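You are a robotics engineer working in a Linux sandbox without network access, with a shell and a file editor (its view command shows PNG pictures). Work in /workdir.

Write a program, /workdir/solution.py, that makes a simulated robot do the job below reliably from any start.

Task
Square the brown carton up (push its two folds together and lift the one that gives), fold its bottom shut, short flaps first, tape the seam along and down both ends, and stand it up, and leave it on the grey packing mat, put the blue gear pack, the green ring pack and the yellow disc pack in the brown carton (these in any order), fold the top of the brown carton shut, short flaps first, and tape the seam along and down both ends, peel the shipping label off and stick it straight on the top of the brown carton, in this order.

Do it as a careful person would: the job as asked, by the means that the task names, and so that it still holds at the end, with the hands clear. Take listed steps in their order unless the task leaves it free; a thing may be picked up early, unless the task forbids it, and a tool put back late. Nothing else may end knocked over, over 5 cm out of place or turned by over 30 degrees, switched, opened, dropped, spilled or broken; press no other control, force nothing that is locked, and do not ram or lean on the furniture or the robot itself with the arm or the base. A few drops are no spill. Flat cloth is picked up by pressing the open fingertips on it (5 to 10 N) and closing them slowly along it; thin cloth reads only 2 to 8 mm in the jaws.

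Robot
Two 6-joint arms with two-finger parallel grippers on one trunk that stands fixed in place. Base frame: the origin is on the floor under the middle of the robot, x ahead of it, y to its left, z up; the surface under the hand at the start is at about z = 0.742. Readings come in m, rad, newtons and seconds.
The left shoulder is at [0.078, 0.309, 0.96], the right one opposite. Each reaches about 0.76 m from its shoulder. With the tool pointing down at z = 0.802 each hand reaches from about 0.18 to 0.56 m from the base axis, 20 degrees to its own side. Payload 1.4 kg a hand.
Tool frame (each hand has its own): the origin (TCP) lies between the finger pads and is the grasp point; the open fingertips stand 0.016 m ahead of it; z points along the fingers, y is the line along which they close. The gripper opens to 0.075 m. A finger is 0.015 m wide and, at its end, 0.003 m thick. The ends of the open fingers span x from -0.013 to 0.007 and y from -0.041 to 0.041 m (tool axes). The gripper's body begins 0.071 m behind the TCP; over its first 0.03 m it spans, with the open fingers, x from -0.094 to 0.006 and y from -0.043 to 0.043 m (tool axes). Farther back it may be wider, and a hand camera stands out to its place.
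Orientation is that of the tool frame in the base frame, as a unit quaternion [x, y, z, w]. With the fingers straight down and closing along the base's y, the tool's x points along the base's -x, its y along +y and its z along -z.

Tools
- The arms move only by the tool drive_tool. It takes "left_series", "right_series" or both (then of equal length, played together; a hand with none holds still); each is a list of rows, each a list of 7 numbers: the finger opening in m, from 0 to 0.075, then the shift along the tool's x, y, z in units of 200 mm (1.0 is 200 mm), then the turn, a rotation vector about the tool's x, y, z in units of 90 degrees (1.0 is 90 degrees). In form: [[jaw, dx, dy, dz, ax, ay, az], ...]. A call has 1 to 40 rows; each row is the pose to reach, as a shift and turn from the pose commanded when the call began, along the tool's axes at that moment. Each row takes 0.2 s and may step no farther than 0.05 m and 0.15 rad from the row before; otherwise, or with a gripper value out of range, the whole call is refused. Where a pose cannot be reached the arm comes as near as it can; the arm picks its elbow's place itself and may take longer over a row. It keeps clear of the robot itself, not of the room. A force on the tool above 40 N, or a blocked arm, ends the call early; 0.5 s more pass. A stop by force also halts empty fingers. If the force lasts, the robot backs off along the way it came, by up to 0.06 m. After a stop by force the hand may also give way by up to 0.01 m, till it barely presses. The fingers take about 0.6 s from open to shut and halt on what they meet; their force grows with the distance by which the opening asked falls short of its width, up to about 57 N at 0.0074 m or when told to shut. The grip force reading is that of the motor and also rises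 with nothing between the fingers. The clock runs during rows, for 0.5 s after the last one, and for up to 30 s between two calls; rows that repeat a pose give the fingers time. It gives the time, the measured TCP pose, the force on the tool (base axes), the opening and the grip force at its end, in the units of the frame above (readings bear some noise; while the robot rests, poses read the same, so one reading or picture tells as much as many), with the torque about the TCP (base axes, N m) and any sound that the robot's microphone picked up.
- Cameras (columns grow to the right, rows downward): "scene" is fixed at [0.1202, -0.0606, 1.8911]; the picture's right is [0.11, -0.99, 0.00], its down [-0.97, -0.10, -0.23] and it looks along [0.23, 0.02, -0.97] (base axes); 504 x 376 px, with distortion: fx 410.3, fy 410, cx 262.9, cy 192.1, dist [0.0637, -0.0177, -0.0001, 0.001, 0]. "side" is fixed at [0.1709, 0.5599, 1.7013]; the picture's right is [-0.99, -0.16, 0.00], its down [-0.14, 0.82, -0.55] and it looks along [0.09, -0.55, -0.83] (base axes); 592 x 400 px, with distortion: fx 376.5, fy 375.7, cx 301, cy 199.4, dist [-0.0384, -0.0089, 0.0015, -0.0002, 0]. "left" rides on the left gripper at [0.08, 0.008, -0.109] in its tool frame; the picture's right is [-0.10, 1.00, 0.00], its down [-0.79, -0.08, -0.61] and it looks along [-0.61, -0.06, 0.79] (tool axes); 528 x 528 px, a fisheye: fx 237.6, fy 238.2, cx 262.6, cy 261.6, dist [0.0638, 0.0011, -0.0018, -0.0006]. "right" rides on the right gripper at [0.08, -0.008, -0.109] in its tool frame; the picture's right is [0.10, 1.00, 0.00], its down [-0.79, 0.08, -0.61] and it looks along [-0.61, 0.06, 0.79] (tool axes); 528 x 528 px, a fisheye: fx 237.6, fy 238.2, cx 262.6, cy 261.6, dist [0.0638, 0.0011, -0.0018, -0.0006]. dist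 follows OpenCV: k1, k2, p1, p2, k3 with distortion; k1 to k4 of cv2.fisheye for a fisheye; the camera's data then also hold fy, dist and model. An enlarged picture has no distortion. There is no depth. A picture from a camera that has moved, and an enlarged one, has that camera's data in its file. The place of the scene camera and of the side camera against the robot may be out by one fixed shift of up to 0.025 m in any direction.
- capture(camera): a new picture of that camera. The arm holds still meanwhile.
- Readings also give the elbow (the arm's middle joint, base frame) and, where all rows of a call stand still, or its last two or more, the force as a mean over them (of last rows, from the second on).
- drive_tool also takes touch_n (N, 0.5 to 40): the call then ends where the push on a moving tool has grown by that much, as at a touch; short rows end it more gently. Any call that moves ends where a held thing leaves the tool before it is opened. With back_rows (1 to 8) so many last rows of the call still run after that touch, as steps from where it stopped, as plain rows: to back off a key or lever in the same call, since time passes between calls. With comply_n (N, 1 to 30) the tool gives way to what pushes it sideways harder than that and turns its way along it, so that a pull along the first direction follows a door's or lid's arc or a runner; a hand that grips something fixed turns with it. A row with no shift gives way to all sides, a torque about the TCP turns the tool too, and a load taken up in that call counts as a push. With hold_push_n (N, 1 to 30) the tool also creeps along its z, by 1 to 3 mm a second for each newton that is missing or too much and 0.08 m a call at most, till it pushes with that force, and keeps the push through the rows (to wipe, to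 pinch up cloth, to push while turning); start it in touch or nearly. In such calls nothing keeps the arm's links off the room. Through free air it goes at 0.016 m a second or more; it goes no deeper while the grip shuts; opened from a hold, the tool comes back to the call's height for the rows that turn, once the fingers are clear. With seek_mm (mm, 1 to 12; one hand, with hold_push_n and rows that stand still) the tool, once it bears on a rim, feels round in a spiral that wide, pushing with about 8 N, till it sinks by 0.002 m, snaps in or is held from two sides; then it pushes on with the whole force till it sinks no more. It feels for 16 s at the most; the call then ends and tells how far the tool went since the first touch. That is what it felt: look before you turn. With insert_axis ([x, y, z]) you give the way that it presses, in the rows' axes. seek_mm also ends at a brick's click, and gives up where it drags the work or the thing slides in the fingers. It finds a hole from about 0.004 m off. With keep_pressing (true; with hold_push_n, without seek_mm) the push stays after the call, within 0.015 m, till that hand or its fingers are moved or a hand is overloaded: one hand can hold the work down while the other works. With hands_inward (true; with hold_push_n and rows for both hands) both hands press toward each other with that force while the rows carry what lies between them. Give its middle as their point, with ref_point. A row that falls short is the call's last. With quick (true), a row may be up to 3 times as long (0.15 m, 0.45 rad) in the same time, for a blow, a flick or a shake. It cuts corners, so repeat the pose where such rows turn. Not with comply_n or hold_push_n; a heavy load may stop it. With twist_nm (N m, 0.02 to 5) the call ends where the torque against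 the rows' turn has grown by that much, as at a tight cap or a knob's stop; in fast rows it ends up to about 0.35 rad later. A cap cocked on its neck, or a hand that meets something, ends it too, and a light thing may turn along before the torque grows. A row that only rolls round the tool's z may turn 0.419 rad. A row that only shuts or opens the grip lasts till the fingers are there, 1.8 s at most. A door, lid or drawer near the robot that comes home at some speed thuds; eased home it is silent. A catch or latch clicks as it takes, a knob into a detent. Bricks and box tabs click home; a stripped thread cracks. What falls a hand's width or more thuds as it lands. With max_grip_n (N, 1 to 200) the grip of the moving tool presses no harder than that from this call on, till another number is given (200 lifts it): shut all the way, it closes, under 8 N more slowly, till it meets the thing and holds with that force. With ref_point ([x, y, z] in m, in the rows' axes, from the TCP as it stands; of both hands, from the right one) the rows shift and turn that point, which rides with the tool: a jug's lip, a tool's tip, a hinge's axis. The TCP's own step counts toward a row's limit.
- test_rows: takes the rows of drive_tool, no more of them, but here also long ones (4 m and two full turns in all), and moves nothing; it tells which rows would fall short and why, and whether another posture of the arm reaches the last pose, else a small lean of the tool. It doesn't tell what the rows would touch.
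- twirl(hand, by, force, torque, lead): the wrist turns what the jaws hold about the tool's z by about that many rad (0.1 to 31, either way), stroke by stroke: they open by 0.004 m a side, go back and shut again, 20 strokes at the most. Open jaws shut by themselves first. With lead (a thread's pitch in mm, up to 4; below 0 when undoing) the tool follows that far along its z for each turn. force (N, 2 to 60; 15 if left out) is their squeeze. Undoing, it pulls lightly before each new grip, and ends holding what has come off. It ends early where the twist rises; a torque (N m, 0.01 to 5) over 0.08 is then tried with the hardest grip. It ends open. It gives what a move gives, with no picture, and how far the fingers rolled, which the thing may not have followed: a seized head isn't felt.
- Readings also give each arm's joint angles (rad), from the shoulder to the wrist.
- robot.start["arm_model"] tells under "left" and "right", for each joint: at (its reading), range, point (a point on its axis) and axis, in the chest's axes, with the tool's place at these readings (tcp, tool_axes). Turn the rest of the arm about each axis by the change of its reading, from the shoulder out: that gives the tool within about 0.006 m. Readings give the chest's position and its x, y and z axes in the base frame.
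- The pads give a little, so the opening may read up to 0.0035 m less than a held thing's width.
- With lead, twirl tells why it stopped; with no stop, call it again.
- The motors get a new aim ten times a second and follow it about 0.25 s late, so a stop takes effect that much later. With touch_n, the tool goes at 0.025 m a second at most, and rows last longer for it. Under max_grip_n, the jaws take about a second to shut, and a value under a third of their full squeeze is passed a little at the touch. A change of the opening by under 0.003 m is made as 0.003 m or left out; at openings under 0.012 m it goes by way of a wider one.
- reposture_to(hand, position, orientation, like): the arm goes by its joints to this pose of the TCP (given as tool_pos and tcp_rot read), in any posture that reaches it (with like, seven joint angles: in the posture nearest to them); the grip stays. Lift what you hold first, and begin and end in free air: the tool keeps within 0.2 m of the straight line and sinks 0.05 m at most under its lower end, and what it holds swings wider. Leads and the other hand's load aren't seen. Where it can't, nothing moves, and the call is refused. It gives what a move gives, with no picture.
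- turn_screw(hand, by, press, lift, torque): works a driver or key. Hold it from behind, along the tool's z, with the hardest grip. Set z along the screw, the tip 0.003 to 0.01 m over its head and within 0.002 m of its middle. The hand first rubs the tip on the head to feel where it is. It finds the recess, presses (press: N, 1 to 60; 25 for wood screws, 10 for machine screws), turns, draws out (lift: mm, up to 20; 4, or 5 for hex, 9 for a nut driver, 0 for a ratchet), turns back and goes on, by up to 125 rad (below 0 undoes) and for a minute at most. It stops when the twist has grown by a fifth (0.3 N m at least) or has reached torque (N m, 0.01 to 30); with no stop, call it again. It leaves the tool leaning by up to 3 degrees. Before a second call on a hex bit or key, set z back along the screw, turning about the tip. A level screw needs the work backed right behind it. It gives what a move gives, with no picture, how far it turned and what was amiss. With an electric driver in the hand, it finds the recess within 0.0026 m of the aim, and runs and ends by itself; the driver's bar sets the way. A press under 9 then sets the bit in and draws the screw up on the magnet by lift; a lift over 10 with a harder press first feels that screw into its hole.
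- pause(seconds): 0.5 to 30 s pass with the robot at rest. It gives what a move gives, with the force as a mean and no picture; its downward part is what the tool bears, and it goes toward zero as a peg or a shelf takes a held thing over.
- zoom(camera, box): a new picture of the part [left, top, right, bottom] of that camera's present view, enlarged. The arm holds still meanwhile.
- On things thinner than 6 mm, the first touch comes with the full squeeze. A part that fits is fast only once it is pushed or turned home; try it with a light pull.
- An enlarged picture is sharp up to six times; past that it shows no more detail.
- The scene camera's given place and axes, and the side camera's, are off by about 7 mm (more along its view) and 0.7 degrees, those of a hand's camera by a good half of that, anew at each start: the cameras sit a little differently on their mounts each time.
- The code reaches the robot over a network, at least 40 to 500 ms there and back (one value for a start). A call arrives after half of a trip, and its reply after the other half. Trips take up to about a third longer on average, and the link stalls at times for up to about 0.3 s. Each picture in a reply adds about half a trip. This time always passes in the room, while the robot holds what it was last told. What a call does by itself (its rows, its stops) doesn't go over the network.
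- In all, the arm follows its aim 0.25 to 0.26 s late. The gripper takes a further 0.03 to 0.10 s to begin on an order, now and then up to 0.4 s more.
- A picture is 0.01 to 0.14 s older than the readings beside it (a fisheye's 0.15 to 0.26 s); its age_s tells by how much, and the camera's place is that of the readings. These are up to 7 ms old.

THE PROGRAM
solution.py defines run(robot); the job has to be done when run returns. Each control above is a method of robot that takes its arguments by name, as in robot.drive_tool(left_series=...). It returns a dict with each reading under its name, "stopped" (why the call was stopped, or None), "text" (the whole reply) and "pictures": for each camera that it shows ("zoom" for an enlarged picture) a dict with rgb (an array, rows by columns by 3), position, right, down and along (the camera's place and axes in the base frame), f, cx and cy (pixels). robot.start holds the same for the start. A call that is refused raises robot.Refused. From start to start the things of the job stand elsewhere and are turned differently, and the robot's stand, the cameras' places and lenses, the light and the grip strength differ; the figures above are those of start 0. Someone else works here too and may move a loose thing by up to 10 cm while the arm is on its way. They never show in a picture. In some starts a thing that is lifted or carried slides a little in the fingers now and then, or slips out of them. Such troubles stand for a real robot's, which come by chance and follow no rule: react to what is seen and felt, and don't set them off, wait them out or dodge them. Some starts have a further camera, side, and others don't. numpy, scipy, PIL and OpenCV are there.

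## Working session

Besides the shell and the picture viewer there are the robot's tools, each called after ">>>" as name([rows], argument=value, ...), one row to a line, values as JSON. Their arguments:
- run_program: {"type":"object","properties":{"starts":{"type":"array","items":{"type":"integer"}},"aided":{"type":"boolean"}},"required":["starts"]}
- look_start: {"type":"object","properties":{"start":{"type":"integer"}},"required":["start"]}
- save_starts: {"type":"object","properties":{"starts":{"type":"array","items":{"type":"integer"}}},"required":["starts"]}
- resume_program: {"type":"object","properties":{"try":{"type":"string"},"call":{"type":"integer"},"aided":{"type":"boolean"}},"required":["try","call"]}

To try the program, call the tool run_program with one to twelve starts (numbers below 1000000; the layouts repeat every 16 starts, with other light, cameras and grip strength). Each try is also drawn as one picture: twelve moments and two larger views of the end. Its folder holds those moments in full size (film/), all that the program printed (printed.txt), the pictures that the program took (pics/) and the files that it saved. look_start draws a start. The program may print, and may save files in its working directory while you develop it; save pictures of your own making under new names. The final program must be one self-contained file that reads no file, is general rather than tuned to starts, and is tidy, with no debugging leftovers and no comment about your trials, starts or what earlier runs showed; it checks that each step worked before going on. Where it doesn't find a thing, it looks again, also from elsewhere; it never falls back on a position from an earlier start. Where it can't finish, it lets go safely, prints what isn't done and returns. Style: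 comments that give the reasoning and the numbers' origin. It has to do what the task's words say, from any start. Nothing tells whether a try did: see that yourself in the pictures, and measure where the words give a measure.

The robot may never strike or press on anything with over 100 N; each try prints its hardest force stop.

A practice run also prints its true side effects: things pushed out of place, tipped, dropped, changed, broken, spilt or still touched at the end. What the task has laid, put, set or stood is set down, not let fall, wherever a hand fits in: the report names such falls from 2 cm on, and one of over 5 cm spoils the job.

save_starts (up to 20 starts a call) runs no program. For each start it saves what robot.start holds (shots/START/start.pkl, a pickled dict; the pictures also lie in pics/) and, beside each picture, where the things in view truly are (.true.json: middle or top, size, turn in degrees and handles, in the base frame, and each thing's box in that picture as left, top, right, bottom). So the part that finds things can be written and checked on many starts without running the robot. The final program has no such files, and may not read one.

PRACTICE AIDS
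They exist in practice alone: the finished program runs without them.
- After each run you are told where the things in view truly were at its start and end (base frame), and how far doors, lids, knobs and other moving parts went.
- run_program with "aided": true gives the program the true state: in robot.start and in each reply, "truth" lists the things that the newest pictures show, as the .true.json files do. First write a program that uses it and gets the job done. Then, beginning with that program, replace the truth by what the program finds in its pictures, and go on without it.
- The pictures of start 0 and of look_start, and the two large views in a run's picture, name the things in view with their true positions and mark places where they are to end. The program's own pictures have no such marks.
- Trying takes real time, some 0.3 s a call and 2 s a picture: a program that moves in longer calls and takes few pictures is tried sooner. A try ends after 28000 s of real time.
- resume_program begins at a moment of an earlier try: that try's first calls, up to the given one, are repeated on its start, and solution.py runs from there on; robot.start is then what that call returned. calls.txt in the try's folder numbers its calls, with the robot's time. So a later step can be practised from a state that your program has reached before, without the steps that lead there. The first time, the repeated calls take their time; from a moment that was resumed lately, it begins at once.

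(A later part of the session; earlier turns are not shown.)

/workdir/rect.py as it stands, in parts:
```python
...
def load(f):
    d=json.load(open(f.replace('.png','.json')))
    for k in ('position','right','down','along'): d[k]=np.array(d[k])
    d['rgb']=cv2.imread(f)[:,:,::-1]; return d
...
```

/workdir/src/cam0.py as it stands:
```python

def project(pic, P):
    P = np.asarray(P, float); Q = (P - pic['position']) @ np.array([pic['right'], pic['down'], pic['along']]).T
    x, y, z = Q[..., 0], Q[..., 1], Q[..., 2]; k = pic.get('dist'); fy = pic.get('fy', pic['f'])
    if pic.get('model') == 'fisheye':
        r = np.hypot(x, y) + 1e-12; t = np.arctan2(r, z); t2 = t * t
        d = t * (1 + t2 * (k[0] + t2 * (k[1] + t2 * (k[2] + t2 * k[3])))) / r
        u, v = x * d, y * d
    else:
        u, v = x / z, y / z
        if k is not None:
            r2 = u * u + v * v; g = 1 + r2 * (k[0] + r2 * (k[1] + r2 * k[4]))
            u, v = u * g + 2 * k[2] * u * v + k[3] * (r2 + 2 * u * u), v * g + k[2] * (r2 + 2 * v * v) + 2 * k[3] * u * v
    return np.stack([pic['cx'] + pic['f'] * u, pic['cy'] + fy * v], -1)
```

```bash
cd /workdir && cat src/geo0.py src/plan0.py src/steps0.py
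```

```text
def line(a, b, n, r): return [(*(V(*a) + (V(*b) - V(*a)) * u), r) for u in np.linspace(0, 1, n)]
def finger_balls(g, s):
    y = lambda d: s * (g / 2 + d)
    return (line((.005, y(.002), .006), (.007, y(.002), -.05), 5, .002) + line((-.015, y(.002), .004), (-.09, y(.002), -.05), 6, .002)
            + line((.004, y(.006), .003), (.006, y(.033), -.05), 5, .002) + line((-.015, y(.006), .003), (-.06, y(.033), -.05), 5, .002)
            + line((0, y(.026), -.062), (-.092, y(.026), -.062), 5, .012))
def hand_balls(h, g):
    b = finger_balls(g, 1) + finger_balls(g, -1)
    for y in (-.033, 0, .033): b += line((-.002, y, -.08), (-.086, y, -.08), 4, .012)
    b += line((-.044, 0, -.115), (-.044, 0, -.175), 3, .033) + line((0, 0, -.12), (.06, 0, -.115), 4, .009) + [(.08, -SGN[h] * .008, -.109, .018)]
    return np.array(b)
def balls(h, T, g):
    q, m = ik(h, T); B = hand_balls(h, g).copy(); B[:, :3] = app(T, B[:, :3])
    _, (p1, p2, p3, p4) = fk(h, q, True); yaw = Rz(SGN[h] * q[0])
    x4 = yaw @ Ry(q[1] + q[2] + q[3] - math.pi) @ X; up = yaw @ Ry(q[1] + q[2] - math.pi / 2) @ Z
    A = line(p4 + x4 * .04, p4 + x4 * .075, 2, .034) + line(p3, p3 + x4 * .06, 2, .036) + line(p2 + up * .06, p3, 6, .036) + line(p1 * .5 + p2 * .5, p2, 3, .045)
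    return np.vstack([B, A]), m
def box(c, half, R=np.eye(3)): return (np.asarray(c, float), np.asarray(half, float), R)
def gap_to(B, boxes):
    out = {}
    for n, (c, half, R) in boxes.items():
        d = np.abs((B[:, :3] - c) @ R) - half
        out[n] = float((np.linalg.norm(np.maximum(d, 0), axis=1) + np.minimum(d.max(1), 0) - B[:, 3]).min())
    return out
def gap_between(A, B): return float((np.linalg.norm(A[:, None, :3] - B[None, :, :3], axis=2) - A[:, None, 3] - B[None, :, 3]).min())
def gun_boxes(G):
    R = G[:3, :3]
    return {'handle': box(app(G, V(-.088, -.017, 0)), (.065, .011, .016), R), 'roll': box(app(G, V(.034, .008, 0)), (.05, .05, .029), R), 'head': box(app(G, V(.12, -.04, 0)), (.032, .024, .029), R)}
def world(truth):
    m = V(*truth['grey packing mat']['top'])
    W = {'bar': box((.06, 0, .86), (.12, .42, .033)), 'table': box((m[0] + .2, 0, .7), (.435, 1, .042)),
         'leaflet': box((m[0] + .33, m[1] - .15, .87), (.005, .21, .16), rot(Y, 30))}
    W.update(gun_boxes(pose(V(m[0] - .016, m[1] - .341, .769), rot(Z, 10))))
    for n, t in truth.items():
        if n.endswith('pack'): W[n.split()[0]] = box(t['centre'], V(*t['size']) / 2, rot(Z, t['yaw']))
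    t = truth['shipping label']; R = rot(Z, t['yaw'])
    W['feeder'] = box(V(*t['centre']) + R @ V(0, .06, -.0375), (.06, .059, .0375), R)
    return W
def check(h, T, g, W):
    B, m = balls(h, T, g); d = gap_to(B, W); k = sorted(d, key=d.get)[:3]
    return 'm%.2f ' % m + ' '.join('%s %.0f' % (n, d[n] * 1000) for n in k)
def load_truth(s):
    import glob, json
    T = {}
    for f in glob.glob('/workdir/shots/%d/pics/*.true.json' % s):
        d = json.load(open(f))
        for t in (d if isinstance(d, list) else d.get('things', d)): T[t['name']] = t
    return T
def flat_frame(truth):
    i = truth['brown carton inside']; R = rot(Z, i['yaw']); p = V(*i['top']) + R @ V(0, .045, 0); p[2] = .742
    return pose(p, R), i['yaw']
ROLLER = V(.140, -.0505, 0)
def gun_pose(p, t, pitch):
    c, s = math.cos(math.radians(pitch)), math.sin(math.radians(pitch))
    u = -t * c - Z * s; v = -t * s + Z * c; R = np.column_stack([u, v, np.cross(u, v)])
    return pose(p - R @ ROLLER, R)
def glide(b, h, T, n=8, **kw):
    qa, qb = ik(h, b.des[h])[0], ik(h, T)[0]
    return b.go(**{h: [fk(h, qa + (qb - qa) * u) for u in np.linspace(0, 1, n + 1)[1:]]}, **kw)
def claw(A, th, psi=20):
    Rr = rot(-A, th); z = A * math.cos(math.radians(psi)) + Rr @ np.cross(Z, A) * math.sin(math.radians(psi))
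    return aim(z, y=Rr @ Z)
def rclaw(A, th, psi=40):
    Rr = rot(-A, th); z = -A * math.cos(math.radians(psi)) + Rr @ np.cross(Z, A) * math.sin(math.radians(psi))
    return aim(z, x=-A)
def pinch(yaw,cen,th,lead,psi=10,roll=-90,a0=0.02,d=.052,up=0,half=.1245):
    Rc=rot(Z,yaw)@rot(-X,th); s,c=math.sin(math.radians(th)),math.cos(math.radians(th))
    Fl=pose(V(cen[0],cen[1],.742+half*s+.077*c+up),Rc)@pose(V(0,-.051,.076),rot(-X,lead))
    return Fl@pose(V(a0,-d,0),ori(90+psi,90,roll))
def long_pose(C, yaw, s, th, zh=.1775, a0=-.02, r=.053, extra=0):
    t=math.radians(th); n=V(0,-math.cos(t),math.sin(t)); d=V(0,math.sin(t),math.cos(t))
    off=.005+extra+(0 if s>0 else max(0,math.tan(math.radians(46-th)))*(.075-r))
    p=V(0,-.0765,zh)+d*r+n*off; p[1]*=s; n[1]*=s; p[0]=a0-s*(.008+.03*np.clip((th-40)/50,0,1))
    return put(app(C,p),ori(yaw+45,58,0) if s>0 else ori(yaw+135,42,0)), -C[:3,:3]@n
def carton_boxes(C, zh, short=(90,90), long=(0,0)):
    R=C[:3,:3]; W={'body':box(app(C,V(0,0,zh/2)),(.112,.078,zh/2),R)}
    for s,t,n in ((1,long[0],'ff'),(-1,long[1],'bf')):
        Q=rot(-X*s,t); W[n]=box(app(C,V(0,-s*.0765,zh)+Q@V(0,0,.0375)),(.108,.002,.0375),R@Q)
    for s,t,n in ((1,short[0],'lf'),(-1,short[1],'rf')):
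        Q=rot(Y*s,t); W[n]=box(app(C,V(-s*.111,0,zh-.004)+Q@V(0,0,.0375)),(.002,.072,.0375),R@Q)
    return W
def hook(C, s, R, th, zh, a0, d=.028, lift=0):
    """finger edge across the free edge of long flap s (1 front, -1 back); returns pose, contact point (tool), inward direction"""
    inw=C[:3,1]*s; sy=np.sign((R@Y)@(inw-Z))
    at=V(.006,sy*(.003+.47*d),.016-d); tip=V(.006,sy*.003,.016); w=R@(at-tip); nu=math.degrees(math.atan2(w[2],w@inw)); L=math.hypot(w[2],w@inw)
    t=math.radians(th); H=app(C,V(a0,-s*.0765,zh)); dirn=inw*math.sin(t)+Z*math.cos(t); n=Z*math.sin(t)-inw*math.cos(t)
    if th<90-nu: p=H+dirn*.075+n*.002
    else: p=H+dirn*(.075-L)+n*.002+inw*(w@inw)+Z*w[2]
    return put(p+Z*lift,R,at), at, inw, nu

def contact(R, n, g=0):
    c = np.array([(x, s * (g / 2 + .003), .016) for x in (-.008, .006) for s in (1, -1)])
    return c[np.argmin(c @ R.T @ n)]
def roll_frame(C, th, back=0, ax=(-.045, .12)):
    """bottom-up carton tipped by th about its back legs' edge, which is drawn toward the robot by back"""
    return C @ pose(V(0, .078 - back, 0), rot(-X, th)) @ pose(V(0, -.078, 0))
def squeeze_pose(Cr, s, R, off=0, ax=(-.045, .12)):
    n = Cr[:3, 0] * s
    return put(app(Cr, V(s * (.112 + off), *ax)), R, contact(R, n))
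def search_ori(h, fn, W, azs, tilts, rolls, g=0, top=3):
    out = []
    for az in azs:
        for t in tilts:
            for r in rolls:
                R = ori(az, t, r); sc = 9; mm = 9; dd = {}
                for T, Wi in fn(R):
                    q, m = ik(h, T); mm = min(mm, m)
                    if m < 0.05: break
                    B, _ = balls(h, T, g); d = gap_to(B, W)
                    lean = (B[:, :3] - app(T, TIP)); dist = np.linalg.norm(lean, axis=1)
                    for k, bx in Wi.items():
                        e = np.abs((B[:, :3] - bx[0]) @ bx[2]) - bx[1]; e = np.linalg.norm(np.maximum(e, 0), axis=1) + np.minimum(e.max(1), 0) - B[:, 3]
                        d[k] = float((e / np.minimum(dist / .1, 1))[dist > .025].min())
                    for k in d: dd[k] = min(dd.get(k, 9), d[k])
                else:
                    k = min(dd, key=dd.get); out.append((round(min(mm * .1, dd[k]), 3), az, t, r, round(float(mm), 2), k, round(dd[k], 3)))
    return sorted(out, reverse=True)[:top]

def see(b, cam='scene', n=0):
    b.cap(cam); b.angles(); t = b.truth['brown carton']
    print('    carton', t['centre'], t['yaw'], t['tilt'], t['foot_top_z'], )
def square(b):
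    C, yaw = flat_frame(b.truth); P = lambda a, bb, z=0: app(C, V(a, bb, z)); A, B = C[:3, 0], C[:3, 1]
    RL = ori(yaw+90-28,45,-90); aL = V(0.006,-0.003,0.016)
    RR = ori(yaw+90+40,45,-90); aR = V(0.0,-0.039,0.016)
    b.go(left=put(P(0.015,-0.14,0.1),RL,aL), right=put(P(0.285,-0.03,0.08),RR,aR), jl=0, jr=0.075, quiet=True)
    zl = floor(b,'left',P(0.015,-0.145),RL,aL)-0.742
    b.go(left=put(P(0.015,-0.145,zl+0.025),RL,aL), quiet=True)
    servo(b,'left',put(P(0.015,-0.142,zl+0.0045),RL,aL),aL,axes=(2,),tol=0.001,quiet=True)
    b.go(left=shifted(b.des['left'],B*0.03),step=0.004,quiet=True)
    b.go(left=shifted(b.des['left'],V(0,0,-0.006)),fl=V(0,0,-8),n=4,hold=1,quiet=True)
    b.cap('scene'); C, yaw = flat_frame(b.truth); A, B = C[:3, 0], C[:3, 1]
    zr = floor(b,'right',P(0.285,-0.03),RR,aR)-0.742
    b.go(right=put(P(0.285,-0.03,zr+0.003),RR,aR), quiet=True)
    b.go(right=put(P(0.248,-0.03,zr+0.003),RR,aR),step=0.004,quiet=True)
    def arc(aa, **kw): b.go(right=[put(P(0.11,-0.03,0)+rot(B,-a)@A*(0.138-min(a,90)*0.0002)+Z*zr,RR,aR) for a in aa],quiet=True,**kw)
    arc(range(10,50,10),step=0.005); see(b)
    arc(range(50,145,10),step=0.008,hold=8); see(b)
    arc(range(130,55,-10),step=0.01,hold=1); see(b)
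    b.go(left=shifted(b.des['left'],Z*0.02-B*0.03),right=shifted(b.des['right'],A*0.03),fl=V(0,0,0),quiet=True)

def box_frame(b):
    """centre of the standing carton on the rim plane is not known from one entry: front wall middle + half width"""
    t=b.truth['brown carton']; R=rot(Z,t['yaw']); p=V(*t['centre'])+R@V(0,.0765,0); p[2]=.742
    return pose(p,R), t['yaw']
def get_gun(b, G0):
    Tg=put(V(-.045,-.017,-.018),ori(0,10,180)); Tu=put(V(-.06,-.017,-.018),ori(0,25,0))
    G1=pose(V(.45,-.541,.769),rot(Z,45)); b.at['right']=TIP
    b.go(right=put(V(.42,-.40,.98),ori(0,45,0)),jr=.06,quiet=True); glide(b,'right',shifted(G0@Tu,Z*.08),quiet=True)
    b.go(right=G0@Tu,step=0.015,hold=1,quiet=True); b.go(jr=0,hold=3,quiet=True)
    b.mass['right']=(0.38,app(inv(Tu),V(0.01,0,0)))
    b.go(right=[shifted(G0@Tu,Z*.025),shifted(G1@Tu,Z*.025),G1@Tu],step=0.01,hold=1,quiet=True)
    b.mass['right']=(0,TIP); b.go(jr=.06,hold=3,quiet=True); b.go(right=shifted(G1@Tu,Z*.08),quiet=True)
    glide(b,'right',shifted(G1@Tg,Z*.08),quiet=True); b.cap('scene'); t=b.truth['red tape gun']
    G1=pose(V(*t['centre']),rot(Z,t['yaw']))
    b.go(right=shifted(G1@Tg,Z*.03),quiet=True); b.go(right=G1@Tg,step=0.01,hold=1,quiet=True); b.go(jr=0,hold=3)
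    b.mass['right']=(0.38,app(inv(Tg),V(0.01,0,0))); b.mem['Tg']=Tg; b.mem['G1']=G1
    b.go(right=shifted(G1@Tg,Z*.1),step=0.015,hold=1,quiet=True)
    b.at['right']=app(inv(Tg),ROLLER)
def fold_long(b, h, s, daz, tilt, a0, zh, look=True):
    b.cap('scene'); C, yaw = box_frame(b); R=ori(yaw+daz,tilt,0)
    H=lambda t,lift=0: hook(C,s,R,t,zh,a0,d=.024,lift=lift)[0]; _,b.at[h],inw,nu=hook(C,s,R,0,zh,a0)
    def F(t):
        n=math.radians(min(nu,90-t)); f=.38/(.075*math.sin(math.radians(t+nu))) if t<90-nu else 7.5
        return f*(inw*math.sin(n)-Z*math.cos(n))
    k='fl' if h=='left' else 'fr_'
    b.go(**{h:H(0,.04)},quiet=True); b.go(**{h:H(0,.002)},step=.01,hold=1,quiet=True); b.go(**{k:F(0)*.7},n=2,quiet=True)
    for ths in ((5,15,30),(45,60),(75,92)):
        b.go(**{h:[H(t) for t in ths],k:[F(t) for t in ths]},step=0.008,hold=1)
        if look: see(b); b.cap('side')
    b.go(**{h:[H(70),H(45,.005),H(35,.035)],k:[-Z*3,Z*0,Z*0]},quiet=True); see(b)
def roll(b, a, z, ph, nd, N, k=(1,1), n=3, say=True):
    """roller to (a,z) in the box frame; nd: surface normal's angle from +a toward up; N push"""
    C=b.mem['C']; A,B=C[:3,0],C[:3,1]; nn=A*math.cos(math.radians(nd))+Z*math.sin(math.radians(nd)); t=np.cross(nn,B)
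    D=b.mem.setdefault('D',np.zeros(3)); p=app(C,V(a,0,z))
    r=b.go(right=gun_pose(p,-A,ph)@b.mem['Tg'],fr_=D-nn*N+t*b.mem.get('pull',0),n=n,step=.008,quiet=True)
    e=app(b.T['right'],b.at['right'])-p; q=app(inv(C),p+e)
    D-=110*(k[0]*t*(e@t)+k[1]*B*(e@B))+(110*nn*(e@nn) if N==0 else 0)
    er=np.degrees(logR(b.T['right'][:3,:3]@b.des['right'][:3,:3].T))@C[:3,:3]
    if say: print('  roll %.0f %.0f p%.0f ->'%(a*1e3,z*1e3,ph),(q*1e3).round(),'rot',er.round(),'D',(D@C[:3,:3]).round(1),'felt',(b.felt('right')@C[:3,:3]).round())
    return q
```

```bash
cd /workdir && cat exp/e42.py && cat lib.py mk.sh lastm.sh && cat exp/e26.py exp/e28.py exp/e31.py exp/e39.py exp/e40.py exp/e41.py
```

```text
def run(robot):
    import pickle
    b = Bot(robot); rng=np.random.default_rng(1); data=[]
    for c in ('left','right','scene'): b.cap(c)
    m=V(*b.truth['grey packing mat']['top']); W={'bar': box((.06, 0, .86), (.12, .42, .033)), 'table': box((m[0] + .2, 0, .72), (.435, 1, .1)),'leaflet': box((m[0] + .33, m[1] - .15, .87), (.005, .21, .16), rot(Y, 30))}
    park={'left':put(V(.27,.45,.97),ori(30,10,0)),'right':put(V(.22,-.52,.97),ori(-50,10,0))}
    def clear(h,qa,qb):
        o='left' if h=='right' else 'right'; O=balls(o,b.des[o],.075)[0]
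        for u in np.linspace(0,1,8)[1:]:
            B,mm=balls(h,fk(h,qa+(qb-qa)*u),.075)
            if mm<.12 or min(gap_to(B,W).values())<.02 or gap_between(B,O)<.05: return False
        return True
    b.go(left=park['left'],quiet=True)
    for h in ('right','left'):
        k=0
        for i in range(6000):
            p=m+V(rng.uniform(-.15,.1),rng.uniform(-.2,.3),rng.uniform(.1,.26)); d=p-BASE[h]
            T=put(p,ori(math.degrees(math.atan2(d[1],d[0]))+rng.uniform(-70,70),rng.uniform(0,65),rng.uniform(-130,130)))
            cam=app(T,V(.08,0,-.109)); ax=T[:3,:3]@V(-.45,0,.89)
            if unit(m-cam)@(T[:3,:3]@V(-.75,0,.66))<.85 or not clear(h,ik(h,b.des[h])[0],ik(h,T)[0]): continue
            glide(b,h,T,hold=2,quiet=True,**{'j'+h[0]:0.075 if k%2 else 0.0}); pic=b.cap(h)
            data.append(dict(h=h,pic=pic,q=b.q[h],T=b.T[h],fr=b.fr[h].copy(),des=b.des[h],gap=b.gap[h],F=b.F[h],M=b.M[h])); k+=1
            if k==24: break
        b.go(**{h:put(app(b.des[h],TIP)*V(1,1,0)*.5+V(.17,SGN[h]*-.15,1.0),ori(0,30,0))},quiet=True); glide(b,h,park[h],quiet=True)
    pickle.dump(dict(data=data,truth=b.truth,scene=b.cap('scene')),open('data.pkl','wb'))
for _f in ('kin','arm0','cam0','geo0','plan0'): exec(open('/workdir/src/%s.py'%_f).read())
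MATS=[(.385,-.25),(.435,-.3),(.385,-.3),(.485,-.2),(.585,-.25),(.535,-.35),(.385,-.25),(.585,-.3),(.385,-.2),(.435,-.25),(.485,-.15),(.435,-.25),(.485,-.25),(.485,-.2),(.385,-.3),(.385,-.25)]
#!/bin/bash
cat /workdir/src/kin.py /workdir/src/arm0.py /workdir/src/cam0.py /workdir/src/geo0.py /workdir/src/plan0.py /workdir/src/steps0.py "$@" > /workdir/solution.py; python3 -m py_compile /workdir/solution.py; date
#!/bin/bash
# lastm.sh cols scale [glob] [sed range]: montage of the newest run's own pictures -> tmp/a.png
d=$(ls -d /workdir/runs/* | sort -V | tail -1); cd $d/pics
python3 /workdir/mont.py /workdir/tmp/a.png $1 $2 $(ls ${3:-*.png} | grep -v '^000' | sed -n "${4:-p}")

def run(robot):
    b = Bot(robot); see(b)
    C, yaw = flat_frame(b.truth); A, B = C[:3, 0], C[:3, 1]; c0=C[:2,3]+A[:2]*0.006; c1=V(.42,-.16)
    b.at['right']=V(0,0,0)
    b.go(left=shifted(b.des['left'],Z*0.12-A*0.2),right=shifted(b.des['right'],Z*0.08+A*0.03),quiet=True)
    T0=pinch(yaw,c0,0,25)
    glide(b,'right',shifted(T0,-B*0.06+Z*0.03),quiet=True)
    b.go(right=shifted(T0,-B*0.04-Z*0.01),quiet=True)
    b.go(right=shifted(T0,-Z*0.012),step=0.01,hold=1); see(b); b.cap('side')
    b.go(right=T0,jr=0,n=3,hold=2); see(b); b.cap('side')
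    for th,lead,u in ((20,28,.4),(40,28,.9),(60,15,1.3),(75,5,1.2),(90,0,1)):
        b.go(right=pinch(yaw,c0*(1-u)+c1*u,th,lead),step=0.012,hold=1); see(b); b.cap('side')
    b.go(jr=0.04,hold=3); see(b)

def run(robot):
    b = Bot(robot); b.cap('scene')
    C, yaw = box_frame(b); A, B = C[:3, 0], C[:3, 1]; P=lambda a,bb,z: app(C,V(a,bb,z))
    b.at['right']=b.at['left']=V(.006,0,.016)
    def fl(s,th,r=.06,off=0.003):
        t=math.radians(th); n=V(-math.cos(t),0,math.sin(t)); d=V(math.sin(t),0,math.cos(t))
        p=V(-.111,0,.1735)+d*r+n*off; p[0]*=s
        return put(app(C,p),ori(yaw+(0 if s>0 else 170),min(40,170-th) if s>0 else min(25,165-th),0),V(.006,0,.016))
    def up(): b.go(left=[fl(1,t) for t in (120,90,50)],right=[fl(-1,t) for t in (120,90,50)],quiet=True); see(b)
    b.go(left=fl(1,50),right=fl(-1,50),quiet=True)
    b.go(left=[fl(1,t) for t in (70,90,110,125)],right=[fl(-1,t) for t in (70,90,110,125)],step=0.008,hold=1); see(b)
    robot.pause(seconds=8); see(b); up()
    b.go(left=[fl(1,t) for t in (70,90,110,125,140,155)],right=[fl(-1,t) for t in (70,90,110,125,140,155)],step=0.008,hold=1); see(b); b.cap('side')
    b.go(fl=-A*4,fr_=A*4,n=2,hold=1); see(b)
    b.go(fl=A*0,fr_=A*0,quiet=True); up(); b.cap('side')

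def run(robot):
    b = Bot(robot); b.cap('scene')
    C, yaw = box_frame(b); A, B = C[:3, 0], C[:3, 1]; P=lambda a,bb,z: app(C,V(a,bb,z))
    b.go(left=put(P(-.06,-.02,.275),ori(yaw,60,0)),right=put(P(.09,0,.28),ori(yaw+150,50,0)),quiet=True)
    b.go(right=put(P(.17,0,.28),ori(yaw+135,50,0)),quiet=True)
    fold_long(b,'left',1,-18,65,-.03,.1775)
    b.go(left=put(P(-.17,-.02,.28),ori(yaw,60,0)),quiet=True,jl=.075)
    fold_long(b,'right',-1,150,58,.02,.1775)
    b.go(right=put(P(.17,0,.28),ori(yaw+135,50,0)),quiet=True); see(b)
    C, yaw = box_frame(b); A, B = C[:3, 0], C[:3, 1]; b.mem['C']=C; b.at['left']=V(.006,0,.016)
    b.go(left=[put(P(-.07,0,z),ori(yaw,55,0),V(.006,0,.016)) for z in (.26,.22,.181)],fl=[Z*0,-Z*6,-Z*10],step=.01,hold=1); see(b)
    b.go(fl=-Z*16,n=2,hold=1); see(b); b.cap('side')
    get_gun(b,pose(V(.469,-.541,.769),rot(Z,10)))
    glide(b,'right',gun_pose(P(.2,0,.15),-A,95)@b.mem['Tg'],hold=1); see(b); b.show('gun')

def run(robot):
    b = Bot(robot); b.cap('scene')
    C=b.mem['C']; yaw=-77; A, B = C[:3, 0], C[:3, 1]; P=lambda a,bb,z: app(C,V(a,bb,z)); Tg=b.mem['Tg']
    Lw=[put(V(.40,.30,1.12),ori(-20,50,0)),put(P(-.2,-.06,.42),ori(yaw+44,50,0)),put(P(-.05,-.06,.30),ori(yaw+44,42,0)),put(P(-.05,-.055,.195),ori(yaw+44,40,0))]
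    b.at['left']=TIP
    b.go(left=Lw[0],quiet=True,jl=0)
    b.mem['pull']=0; b.mem['D']=V(0,0,1.)
    for a,z,ph in ((-.16,.19,70),(-.155,.185,40),(-.15,.175,12),(-.145,.17,12)): roll(b,a,z,ph,90,0,n=4)
    b.go(left=Lw[1:]); b.go(left=shifted(Lw[-1],-Z*.017),fl=-Z*9,n=5,hold=2); see(b); b.cap('side')
    def look(): b.zoom_at('side',P(-.11,0,.16),.25)
    roll(b,-.13,.168,12,90,0); roll(b,-.124,.168,12,180,2); see(b); roll(b,-.124,.168,12,180,4); see(b); look()
    for z in (.16,.15,.14,.13,.12): roll(b,-.124,z,15,180,4.5); see(b)
    look()
    roll(b,-.135,.12,15,180,0); b.go(left=Lw[-1],fl=Z*0,quiet=True); b.go(left=Lw[-2::-1]); see(b)
    for ph in (35,50,62,75): roll(b,-.14,.115,ph,180,0)
    roll(b,-.17,.2,75,90,0); roll(b,-.17,.3,75,90,0); see(b); look(); 
    b.go(left=[put(P(-.35,-.02,.22),ori(yaw+45,55,0)),put(P(-.30,-.07,.12),ori(yaw+20,60,0))],quiet=True,jl=.075); b.cap('left'); b.zoom_at('left',P(-.11,0,.15),.2)

def run(robot):
    b = Bot(robot); b.cap('scene')
    Tg=b.mem['Tg']; G1=b.mem['G1']
    b.go(fr_=Z*0,quiet=True); C=b.mem['C']; b.go(right=gun_pose(app(C,V(.22,0,.25)),-C[:3,0],80)@Tg,quiet=True); glide(b,'right',shifted(G1@Tg,Z*.11),n=12,quiet=True); b.go(right=shifted(G1@Tg,Z*.04))
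    b.go(right=shifted(G1@Tg,-Z*.002),step=.008,hold=1); b.mass['right']=(0,TIP); b.go(jr=.06,hold=3); b.go(right=shifted(G1@Tg,Z*.1),quiet=True)
    b.cap('scene'); print(G1); b.show('gun'); C,yaw=box_frame(b); A,B=C[:3,0],C[:3,1]
    RL=ori(yaw+15,50,90); RR=ori(yaw+150,50,-135)
    b.at['left']=contact(RL,-A); b.at['right']=contact(RR,A)
    S=lambda K,off=0,dz=0: dict(left=shifted(squeeze_pose(K,-1,RL,off),Z*dz),right=shifted(squeeze_pose(K,1,RR,off),Z*dz))
    glide(b,'right',S(C,.05,.03)['right'],jr=0,quiet=True); glide(b,'left',S(C,.05,.03)['left'],jl=0,quiet=True)
    b.go(**S(C,.012),hold=1); b.go(**S(C,0),step=.005,fl=A*1,fr_=-A*1,quiet=True); b.go(fl=A*5,fr_=-A*5,n=3,hold=1); see(b); b.cap('side')
    b.go(**S(roll_frame(C,0,.07),0,.002),step=.01,hold=1); see(b)
    for t in (15,30,45,60,75,90):
        b.go(**S(roll_frame(C,t,.07+t*.0004),0,-.005),step=.008,hold=1); see(b); b.cap('side')
    K=roll_frame(C,90,.07+.036); b.go(fl=A*0,fr_=A*0,n=2,quiet=True); b.go(**S(K,.04,.01),quiet=True); b.go(**S(K,.06,.08),quiet=True); see(b); b.show('carton inside')

def resync(b,h,T=None):
    T=b.T[h] if T is None else T
    b.take(b.robot.reposture_to(hand=h, position=T[:3, 3].tolist(), orientation=Rot.from_matrix(T[:3, :3]).as_quat().tolist()))
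    b.cmd[h]=b.des[h]=T.copy(); b.fr[h]=np.zeros(6); b.push[h]=np.zeros(3); b.save()
def weigh(b,h):
    T=b.des[h]; f=[]
    for d in (.03,0,.03,0):
        b.go(**{h:shifted(T,Z*d)},step=.01,hold=2,quiet=True); f.append(b.F[h][2])
    return np.mean(f)
def run(robot):
    b = Bot(robot); b.cap('scene'); t=b.truth['brown carton']; yaw=t['yaw']; c0=V(*t['centre'][:2]); c1=V(.43,-.14); B=rot(Z,yaw)@Y
    b.at['right']=V(0,0,0)
    b.go(left=put(V(.36,.2,.95),ori(-20,25,0)),quiet=True)
    T0=pinch(yaw,c0,0,15,psi=0,half=.053)
    resync(b,'right',shifted(b.T['right'],V(-.06,-.03,.02)))
    b.go(right=shifted(b.des['right'],V(-.12,0,0)),jr=.06,quiet=True); glide(b,'right',shifted(T0,-B*0.07+Z*0.01),quiet=True)
    b.go(right=shifted(T0,-B*0.04-Z*0.005),quiet=True); b.go(right=shifted(T0,-Z*0.005),step=0.01,hold=1)
    b.go(right=T0,jr=0,n=3,hold=2); b.cap('side')
    for th,lead,u,up in ((20,20,.1,.015),(40,15,.5,.02),(60,5,.9,.02),(75,0,1,.015),(90,-5,1,0)):
        b.go(right=pinch(yaw+(-55-yaw)*u,c0*(1-u)+c1*u,th,lead,psi=0,half=.053,up=up),step=0.012,hold=1,quiet=True); see(b)
    b.go(jr=0.04,hold=3); b.go(right=shifted(b.des['right'],Z*.06),quiet=True); glide(b,'right',put(V(.33,-.36,.98),ori(0,25,0)),quiet=True); see(b); b.cap('side'); b.show('inside')
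    b.at['left']=TIP
    for n,y in (('blue gear pack',5),('green ring pack',-27),('yellow disc pack',-14)):
        p=V(*b.truth[n]['centre']); T=put(p,ori(y,15 if n[0]=='b' else 0,0),V(0,0,.006))
        glide(b,'left',shifted(T,Z*.06),jl=.075,quiet=True); w0=weigh(b,'left')
        b.go(left=T,step=.015,hold=1,quiet=True); b.go(jl=0,hold=3,max_grip_n=25); b.go(left=shifted(T,Z*.06),step=.015,quiet=True); w1=weigh(b,'left')
        print(n,w0,w1,w1-w0)
        b.go(left=T,step=.015,hold=1,quiet=True); b.go(jl=.075,hold=3,quiet=True,max_grip_n=200); b.go(left=shifted(T,Z*.06),quiet=True)
    b.go(left=put(V(.36,.25,.95),ori(-20,25,0)),quiet=True); b.cap('scene')
```

```bash
cd /workdir && python3 -c "
import pickle,numpy as np
d=pickle.load(open('runs/059_start3/data.pkl','rb'))
print(d.keys()); e=d['data'][0]
print({k:(v if k!='pic' else {kk:(vv if kk!='rgb' else vv.shape) for kk,vv in v.items()}) for k,v in e.items()})
for n,t in d['truth'].items(): print(n,t)
"; ls runs/059_start3; ls runs/059_start3/pics | head; cat mont.py rect.py
```

```text
dict_keys(['data', 'truth', 'scene'])
{'h': 'right', 'pic': {'position': array([ 0.3396, -0.3153,  1.0957]), 'right': array([-0.8626, -0.3107, -0.3994]), 'down': array([-0.4291,  0.8674,  0.2519]), 'along': array([ 0.2682,  0.3886, -0.8815]), 'f': 237.6, 'cx': 262.6, 'cy': 261.6, 'fy': 238.2, 'dist': array([ 0.0638,  0.0011, -0.0018, -0.0006]), 'model': 'fisheye', 'age_s': 0.214, 'rgb': (528, 528, 3)}, 'q': array([ 0.452, -0.124,  2.131,  0.766,  1.99 , -1.365]), 'T': array([[ 0.09032087, -0.87610695,  0.47358078,  0.3778    ],
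       [-0.94975173, -0.21886723, -0.22376054, -0.2646    ],
       [ 0.29968948, -0.42957392, -0.85185237,  0.9754    ],
       [ 0.        ,  0.        ,  0.        ,  1.        ]]), 'fr': array([-1., -1.,  1., -1.,  1., -1.]), 'des': array([[ 0.09208188, -0.87625978,  0.47295849,  0.37829647],
       [-0.9495004 , -0.22034511, -0.22337642, -0.26526931],
       [ 0.29994987, -0.42850535, -0.8522988 ,  0.97569513],
       [ 0.        ,  0.        ,  0.        ,  1.        ]]), 'gap': 0.0, 'F': array([1.9, 2.3, 0.7]), 'M': array([0.03, 0.07, 0.02])}
brown carton {'name': 'brown carton', 'centre': [0.476, -0.088, 0.744], 'size': [0.22, 0.101, 0.004], 'yaw': -76.0, 'tilt': 0, 'foot_top_z': [0.742, 0.745]}
grey packing mat {'name': 'grey packing mat', 'top': [0.485, -0.2, 0.742], 'size': [0.42, 0.31], 'yaw': -90.0}
blue gear pack {'name': 'blue gear pack', 'centre': [0.498, 0.085, 0.754], 'size': [0.092, 0.048, 0.028], 'yaw': -175.0, 'tilt': 0, 'foot_top_z': [0.74, 0.768]}
brown carton inside {'name': 'brown carton inside', 'top': [0.432, -0.099, 0.82], 'size': [0.208, 0.138], 'yaw': -76.0}
green ring pack {'name': 'green ring pack', 'centre': [0.328, 0.078, 0.755], 'size': [0.094, 0.048, 0.03], 'yaw': 153.0, 'tilt': 0, 'foot_top_z': [0.74, 0.77]}
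yellow disc pack {'name': 'yellow disc pack', 'centre': [0.386, 0.29, 0.754], 'size': [0.05, 0.05, 0.028], 'yaw': -104.0, 'tilt': 0, 'foot_top_z': [0.74, 0.768]}
shipping label {'name': 'shipping label', 'centre': [0.665, 0.059, 0.815], 'size': [0.072, 0.046, 0.0], 'yaw': -75.0, 'tilt': 0, 'foot_top_z': [0.815, 0.816]}
brown carton left bottom flap {'name': 'brown carton left bottom flap', 'centre': [0.385, -0.074, 0.75], 'handles': [[0.362, -0.104, 0.751]], 'moves': 'turns', 'axis': [0.24, -0.97, 0.03], 'pivot': [0.422, -0.065, 0.75], 'now': 0.0, 'shut_open': [90.0, 0.0]}
brown carton front bottom flap {'name': 'brown carton front bottom flap', 'centre': [0.389, -0.109, 0.744], 'handles': [[0.352, -0.081, 0.744]], 'moves': 'turns', 'axis': [-0.24, 0.97, 0.0], 'pivot': [0.426, -0.1, 0.744], 'now': 0.0, 'shut_open': [90.0, 0.0]}
brown carton left wall {'name': 'brown carton left wall', 'centre': [0.467, -0.054, 0.75], 'moves': 'turns', 'axis': [-0.97, -0.24, 0.0], 'pivot': [0.485, -0.127, 0.751], 'now': 2.0, 'shut_open': [90.0, 0.0]}
brown carton back bottom flap {'name': 'brown carton back bottom flap', 'centre': [0.425, -0.255, 0.753], 'handles': [[0.404, -0.296, 0.753]], 'moves': 'turns', 'axis': [0.24, -0.97, 0.0], 'pivot': [0.462, -0.246, 0.753], 'now': 0.0, 'shut_open': [90.0, 0.0]}
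brown carton back wall {'name': 'brown carton back wall', 'centre': [0.511, -0.234, 0.753], 'moves': 'turns', 'axis': [-0.97, -0.24, 0.0], 'pivot': [0.537, -0.341, 0.751], 'now': 178.0, 'shut_open': [90.0, 0.0]}
brown carton left top flap {'name': 'brown carton left top flap', 'centre': [0.55, -0.034, 0.75], 'handles': [[0.579, -0.027, 0.75]], 'moves': 'turns', 'axis': [-0.24, 0.97, -0.03], 'pivot': [0.513, -0.043, 0.75], 'now': 0.0, 'shut_open': [90.0, 0.0]}
brown carton front top flap {'name': 'brown carton front top flap', 'centre': [0.562, -0.067, 0.744], 'handles': [[0.591, -0.06, 0.744]], 'moves': 'turns', 'axis': [0.24, -0.97, 0.0], 'pivot': [0.525, -0.076, 0.744], 'now': 0.0, 'shut_open': [90.0, 0.0]}
brown carton back top flap {'name': 'brown carton back top flap', 'centre': [0.597, -0.213, 0.753], 'handles': [[0.626, -0.206, 0.753]], 'moves': 'turns', 'axis': [-0.24, 0.97, 0.0], 'pivot': [0.56, -0.222, 0.753], 'now': 0.0, 'shut_open': [90.0, 0.0]}
label feeder {'name': 'label feeder', 'centre': [0.723, 0.074, 0.777], 'size': [0.12, 0.118, 0.075], 'yaw': -75.0, 'tilt': 0, 'foot_top_z': [0.74, 0.815]}
red tape gun {'name': 'red tape gun', 'centre': [0.469, -0.541, 0.769], 'size': [0.307, 0.125, 0.058], 'yaw': 10.0, 'tilt': 0, 'foot_top_z': [0.74, 0.798], 'handles': [[0.38, -0.574, 0.769]]}
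brown carton right bottom flap {'name': 'brown carton right bottom flap', 'centre': [0.437, -0.288, 0.746], 'handles': [[0.402, -0.272, 0.746]], 'moves': 'turns', 'axis': [-0.24, 0.97, -0.03], 'pivot': [0.474, -0.279, 0.746], 'now': -0.0, 'shut_open': [90.0, 0.0]}
leaflet {'name': 'leaflet', 'centre': [0.803, -0.24, 0.873], 'size': [0.42, 0.193, 0.265], 'yaw': -90.0, 'tilt': 0, 'foot_top_z': [0.74, 1.005]}
calls.txt
data.pkl
film
film.png
pics
printed.txt
solution.py
state.pkl
000_left.json
000_left.png
000_right.json
000_right.png
000_scene.json
000_scene.png
000_side.json
000_side.png
003_left.json
003_left.png
import sys, cv2, numpy as np
# usage: mont.py out cols scale files...
out=sys.argv[1]; cols=int(sys.argv[2]); sc=float(sys.argv[3]); fs=sys.argv[4:]
ims=[cv2.imread(f) for f in fs]
ims=[cv2.resize(i,None,fx=sc,fy=sc,interpolation=cv2.INTER_AREA if sc<1 else cv2.INTER_CUBIC) for i in ims]
H=max(i.shape[0] for i in ims); W=max(i.shape[1] for i in ims)
rows=(len(ims)+cols-1)//cols
M=np.zeros((rows*H,cols*W,3),np.uint8)
for k,(i,f) in enumerate(zip(ims,fs)):
    r,c=divmod(k,cols); M[r*H:r*H+i.shape[0],c*W:c*W+i.shape[1]]=i
    cv2.putText(M,f.split('/')[-1][:-4],(c*W+3,r*H+14),0,0.5,(0,255,255),1)
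cv2.imwrite(out,M)
import sys, json; sys.path.insert(0,'/workdir/src')
exec(open('/workdir/src/kin.py').read()); exec(open('/workdir/src/arm0.py').read()); exec(open('/workdir/src/cam0.py').read())
def load(f):
    d=json.load(open(f.replace('.png','.json')))
    for k in ('position','right','down','along'): d[k]=np.array(d[k])
    d['rgb']=cv2.imread(f)[:,:,::-1]; return d
def rectify(pic,o,u,v,su,sv,res):
    a=np.arange(su[0],su[1],res); c=np.arange(sv[1],sv[0],-res)
    P=o+a[None,:,None]*u+c[:,None,None]*v
    uv=project(pic,P).astype(np.float32)
    return cv2.remap(np.ascontiguousarray(pic['rgb']),uv[...,0],uv[...,1],cv2.INTER_CUBIC)
def grid(im,su,sv,res,st=0.01,lab=2):
    im=im.copy(); o=im.copy()
    for k in range(math.ceil(su[0]/st),int(su[1]/st)+1):
        x=int(round((k*st-su[0])/res)); cv2.line(o,(x,0),(x,im.shape[0]),(0,0,255),1)
    for k in range(math.ceil(sv[0]/st),int(sv[1]/st)+1):
        y=int(round((sv[1]-k*st)/res)); cv2.line(o,(0,y),(im.shape[1],y),(0,0,255),1)
    im=cv2.addWeighted(im,0.75,o,0.25,0)
    for k in range(math.ceil(su[0]/st),int(su[1]/st)+1):
        if k%lab==0: cv2.putText(im,'%d'%round(k*st*1000),(int((k*st-su[0])/res)-8,12),0,0.4,(0,0,160),1)
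    for k in range(math.ceil(sv[0]/st),int(sv[1]/st)+1):
        if k%lab==0: cv2.putText(im,'%d'%round(k*st*1000),(0,int((sv[1]-k*st)/res)+4),0,0.4,(0,0,160),1)
    return im
```

```bash
cd /workdir && ./lastm.sh 6 0.55 '*_right.png' '1,24p'; ls runs/059_start8/pics | wc -l
```

```text
112
```

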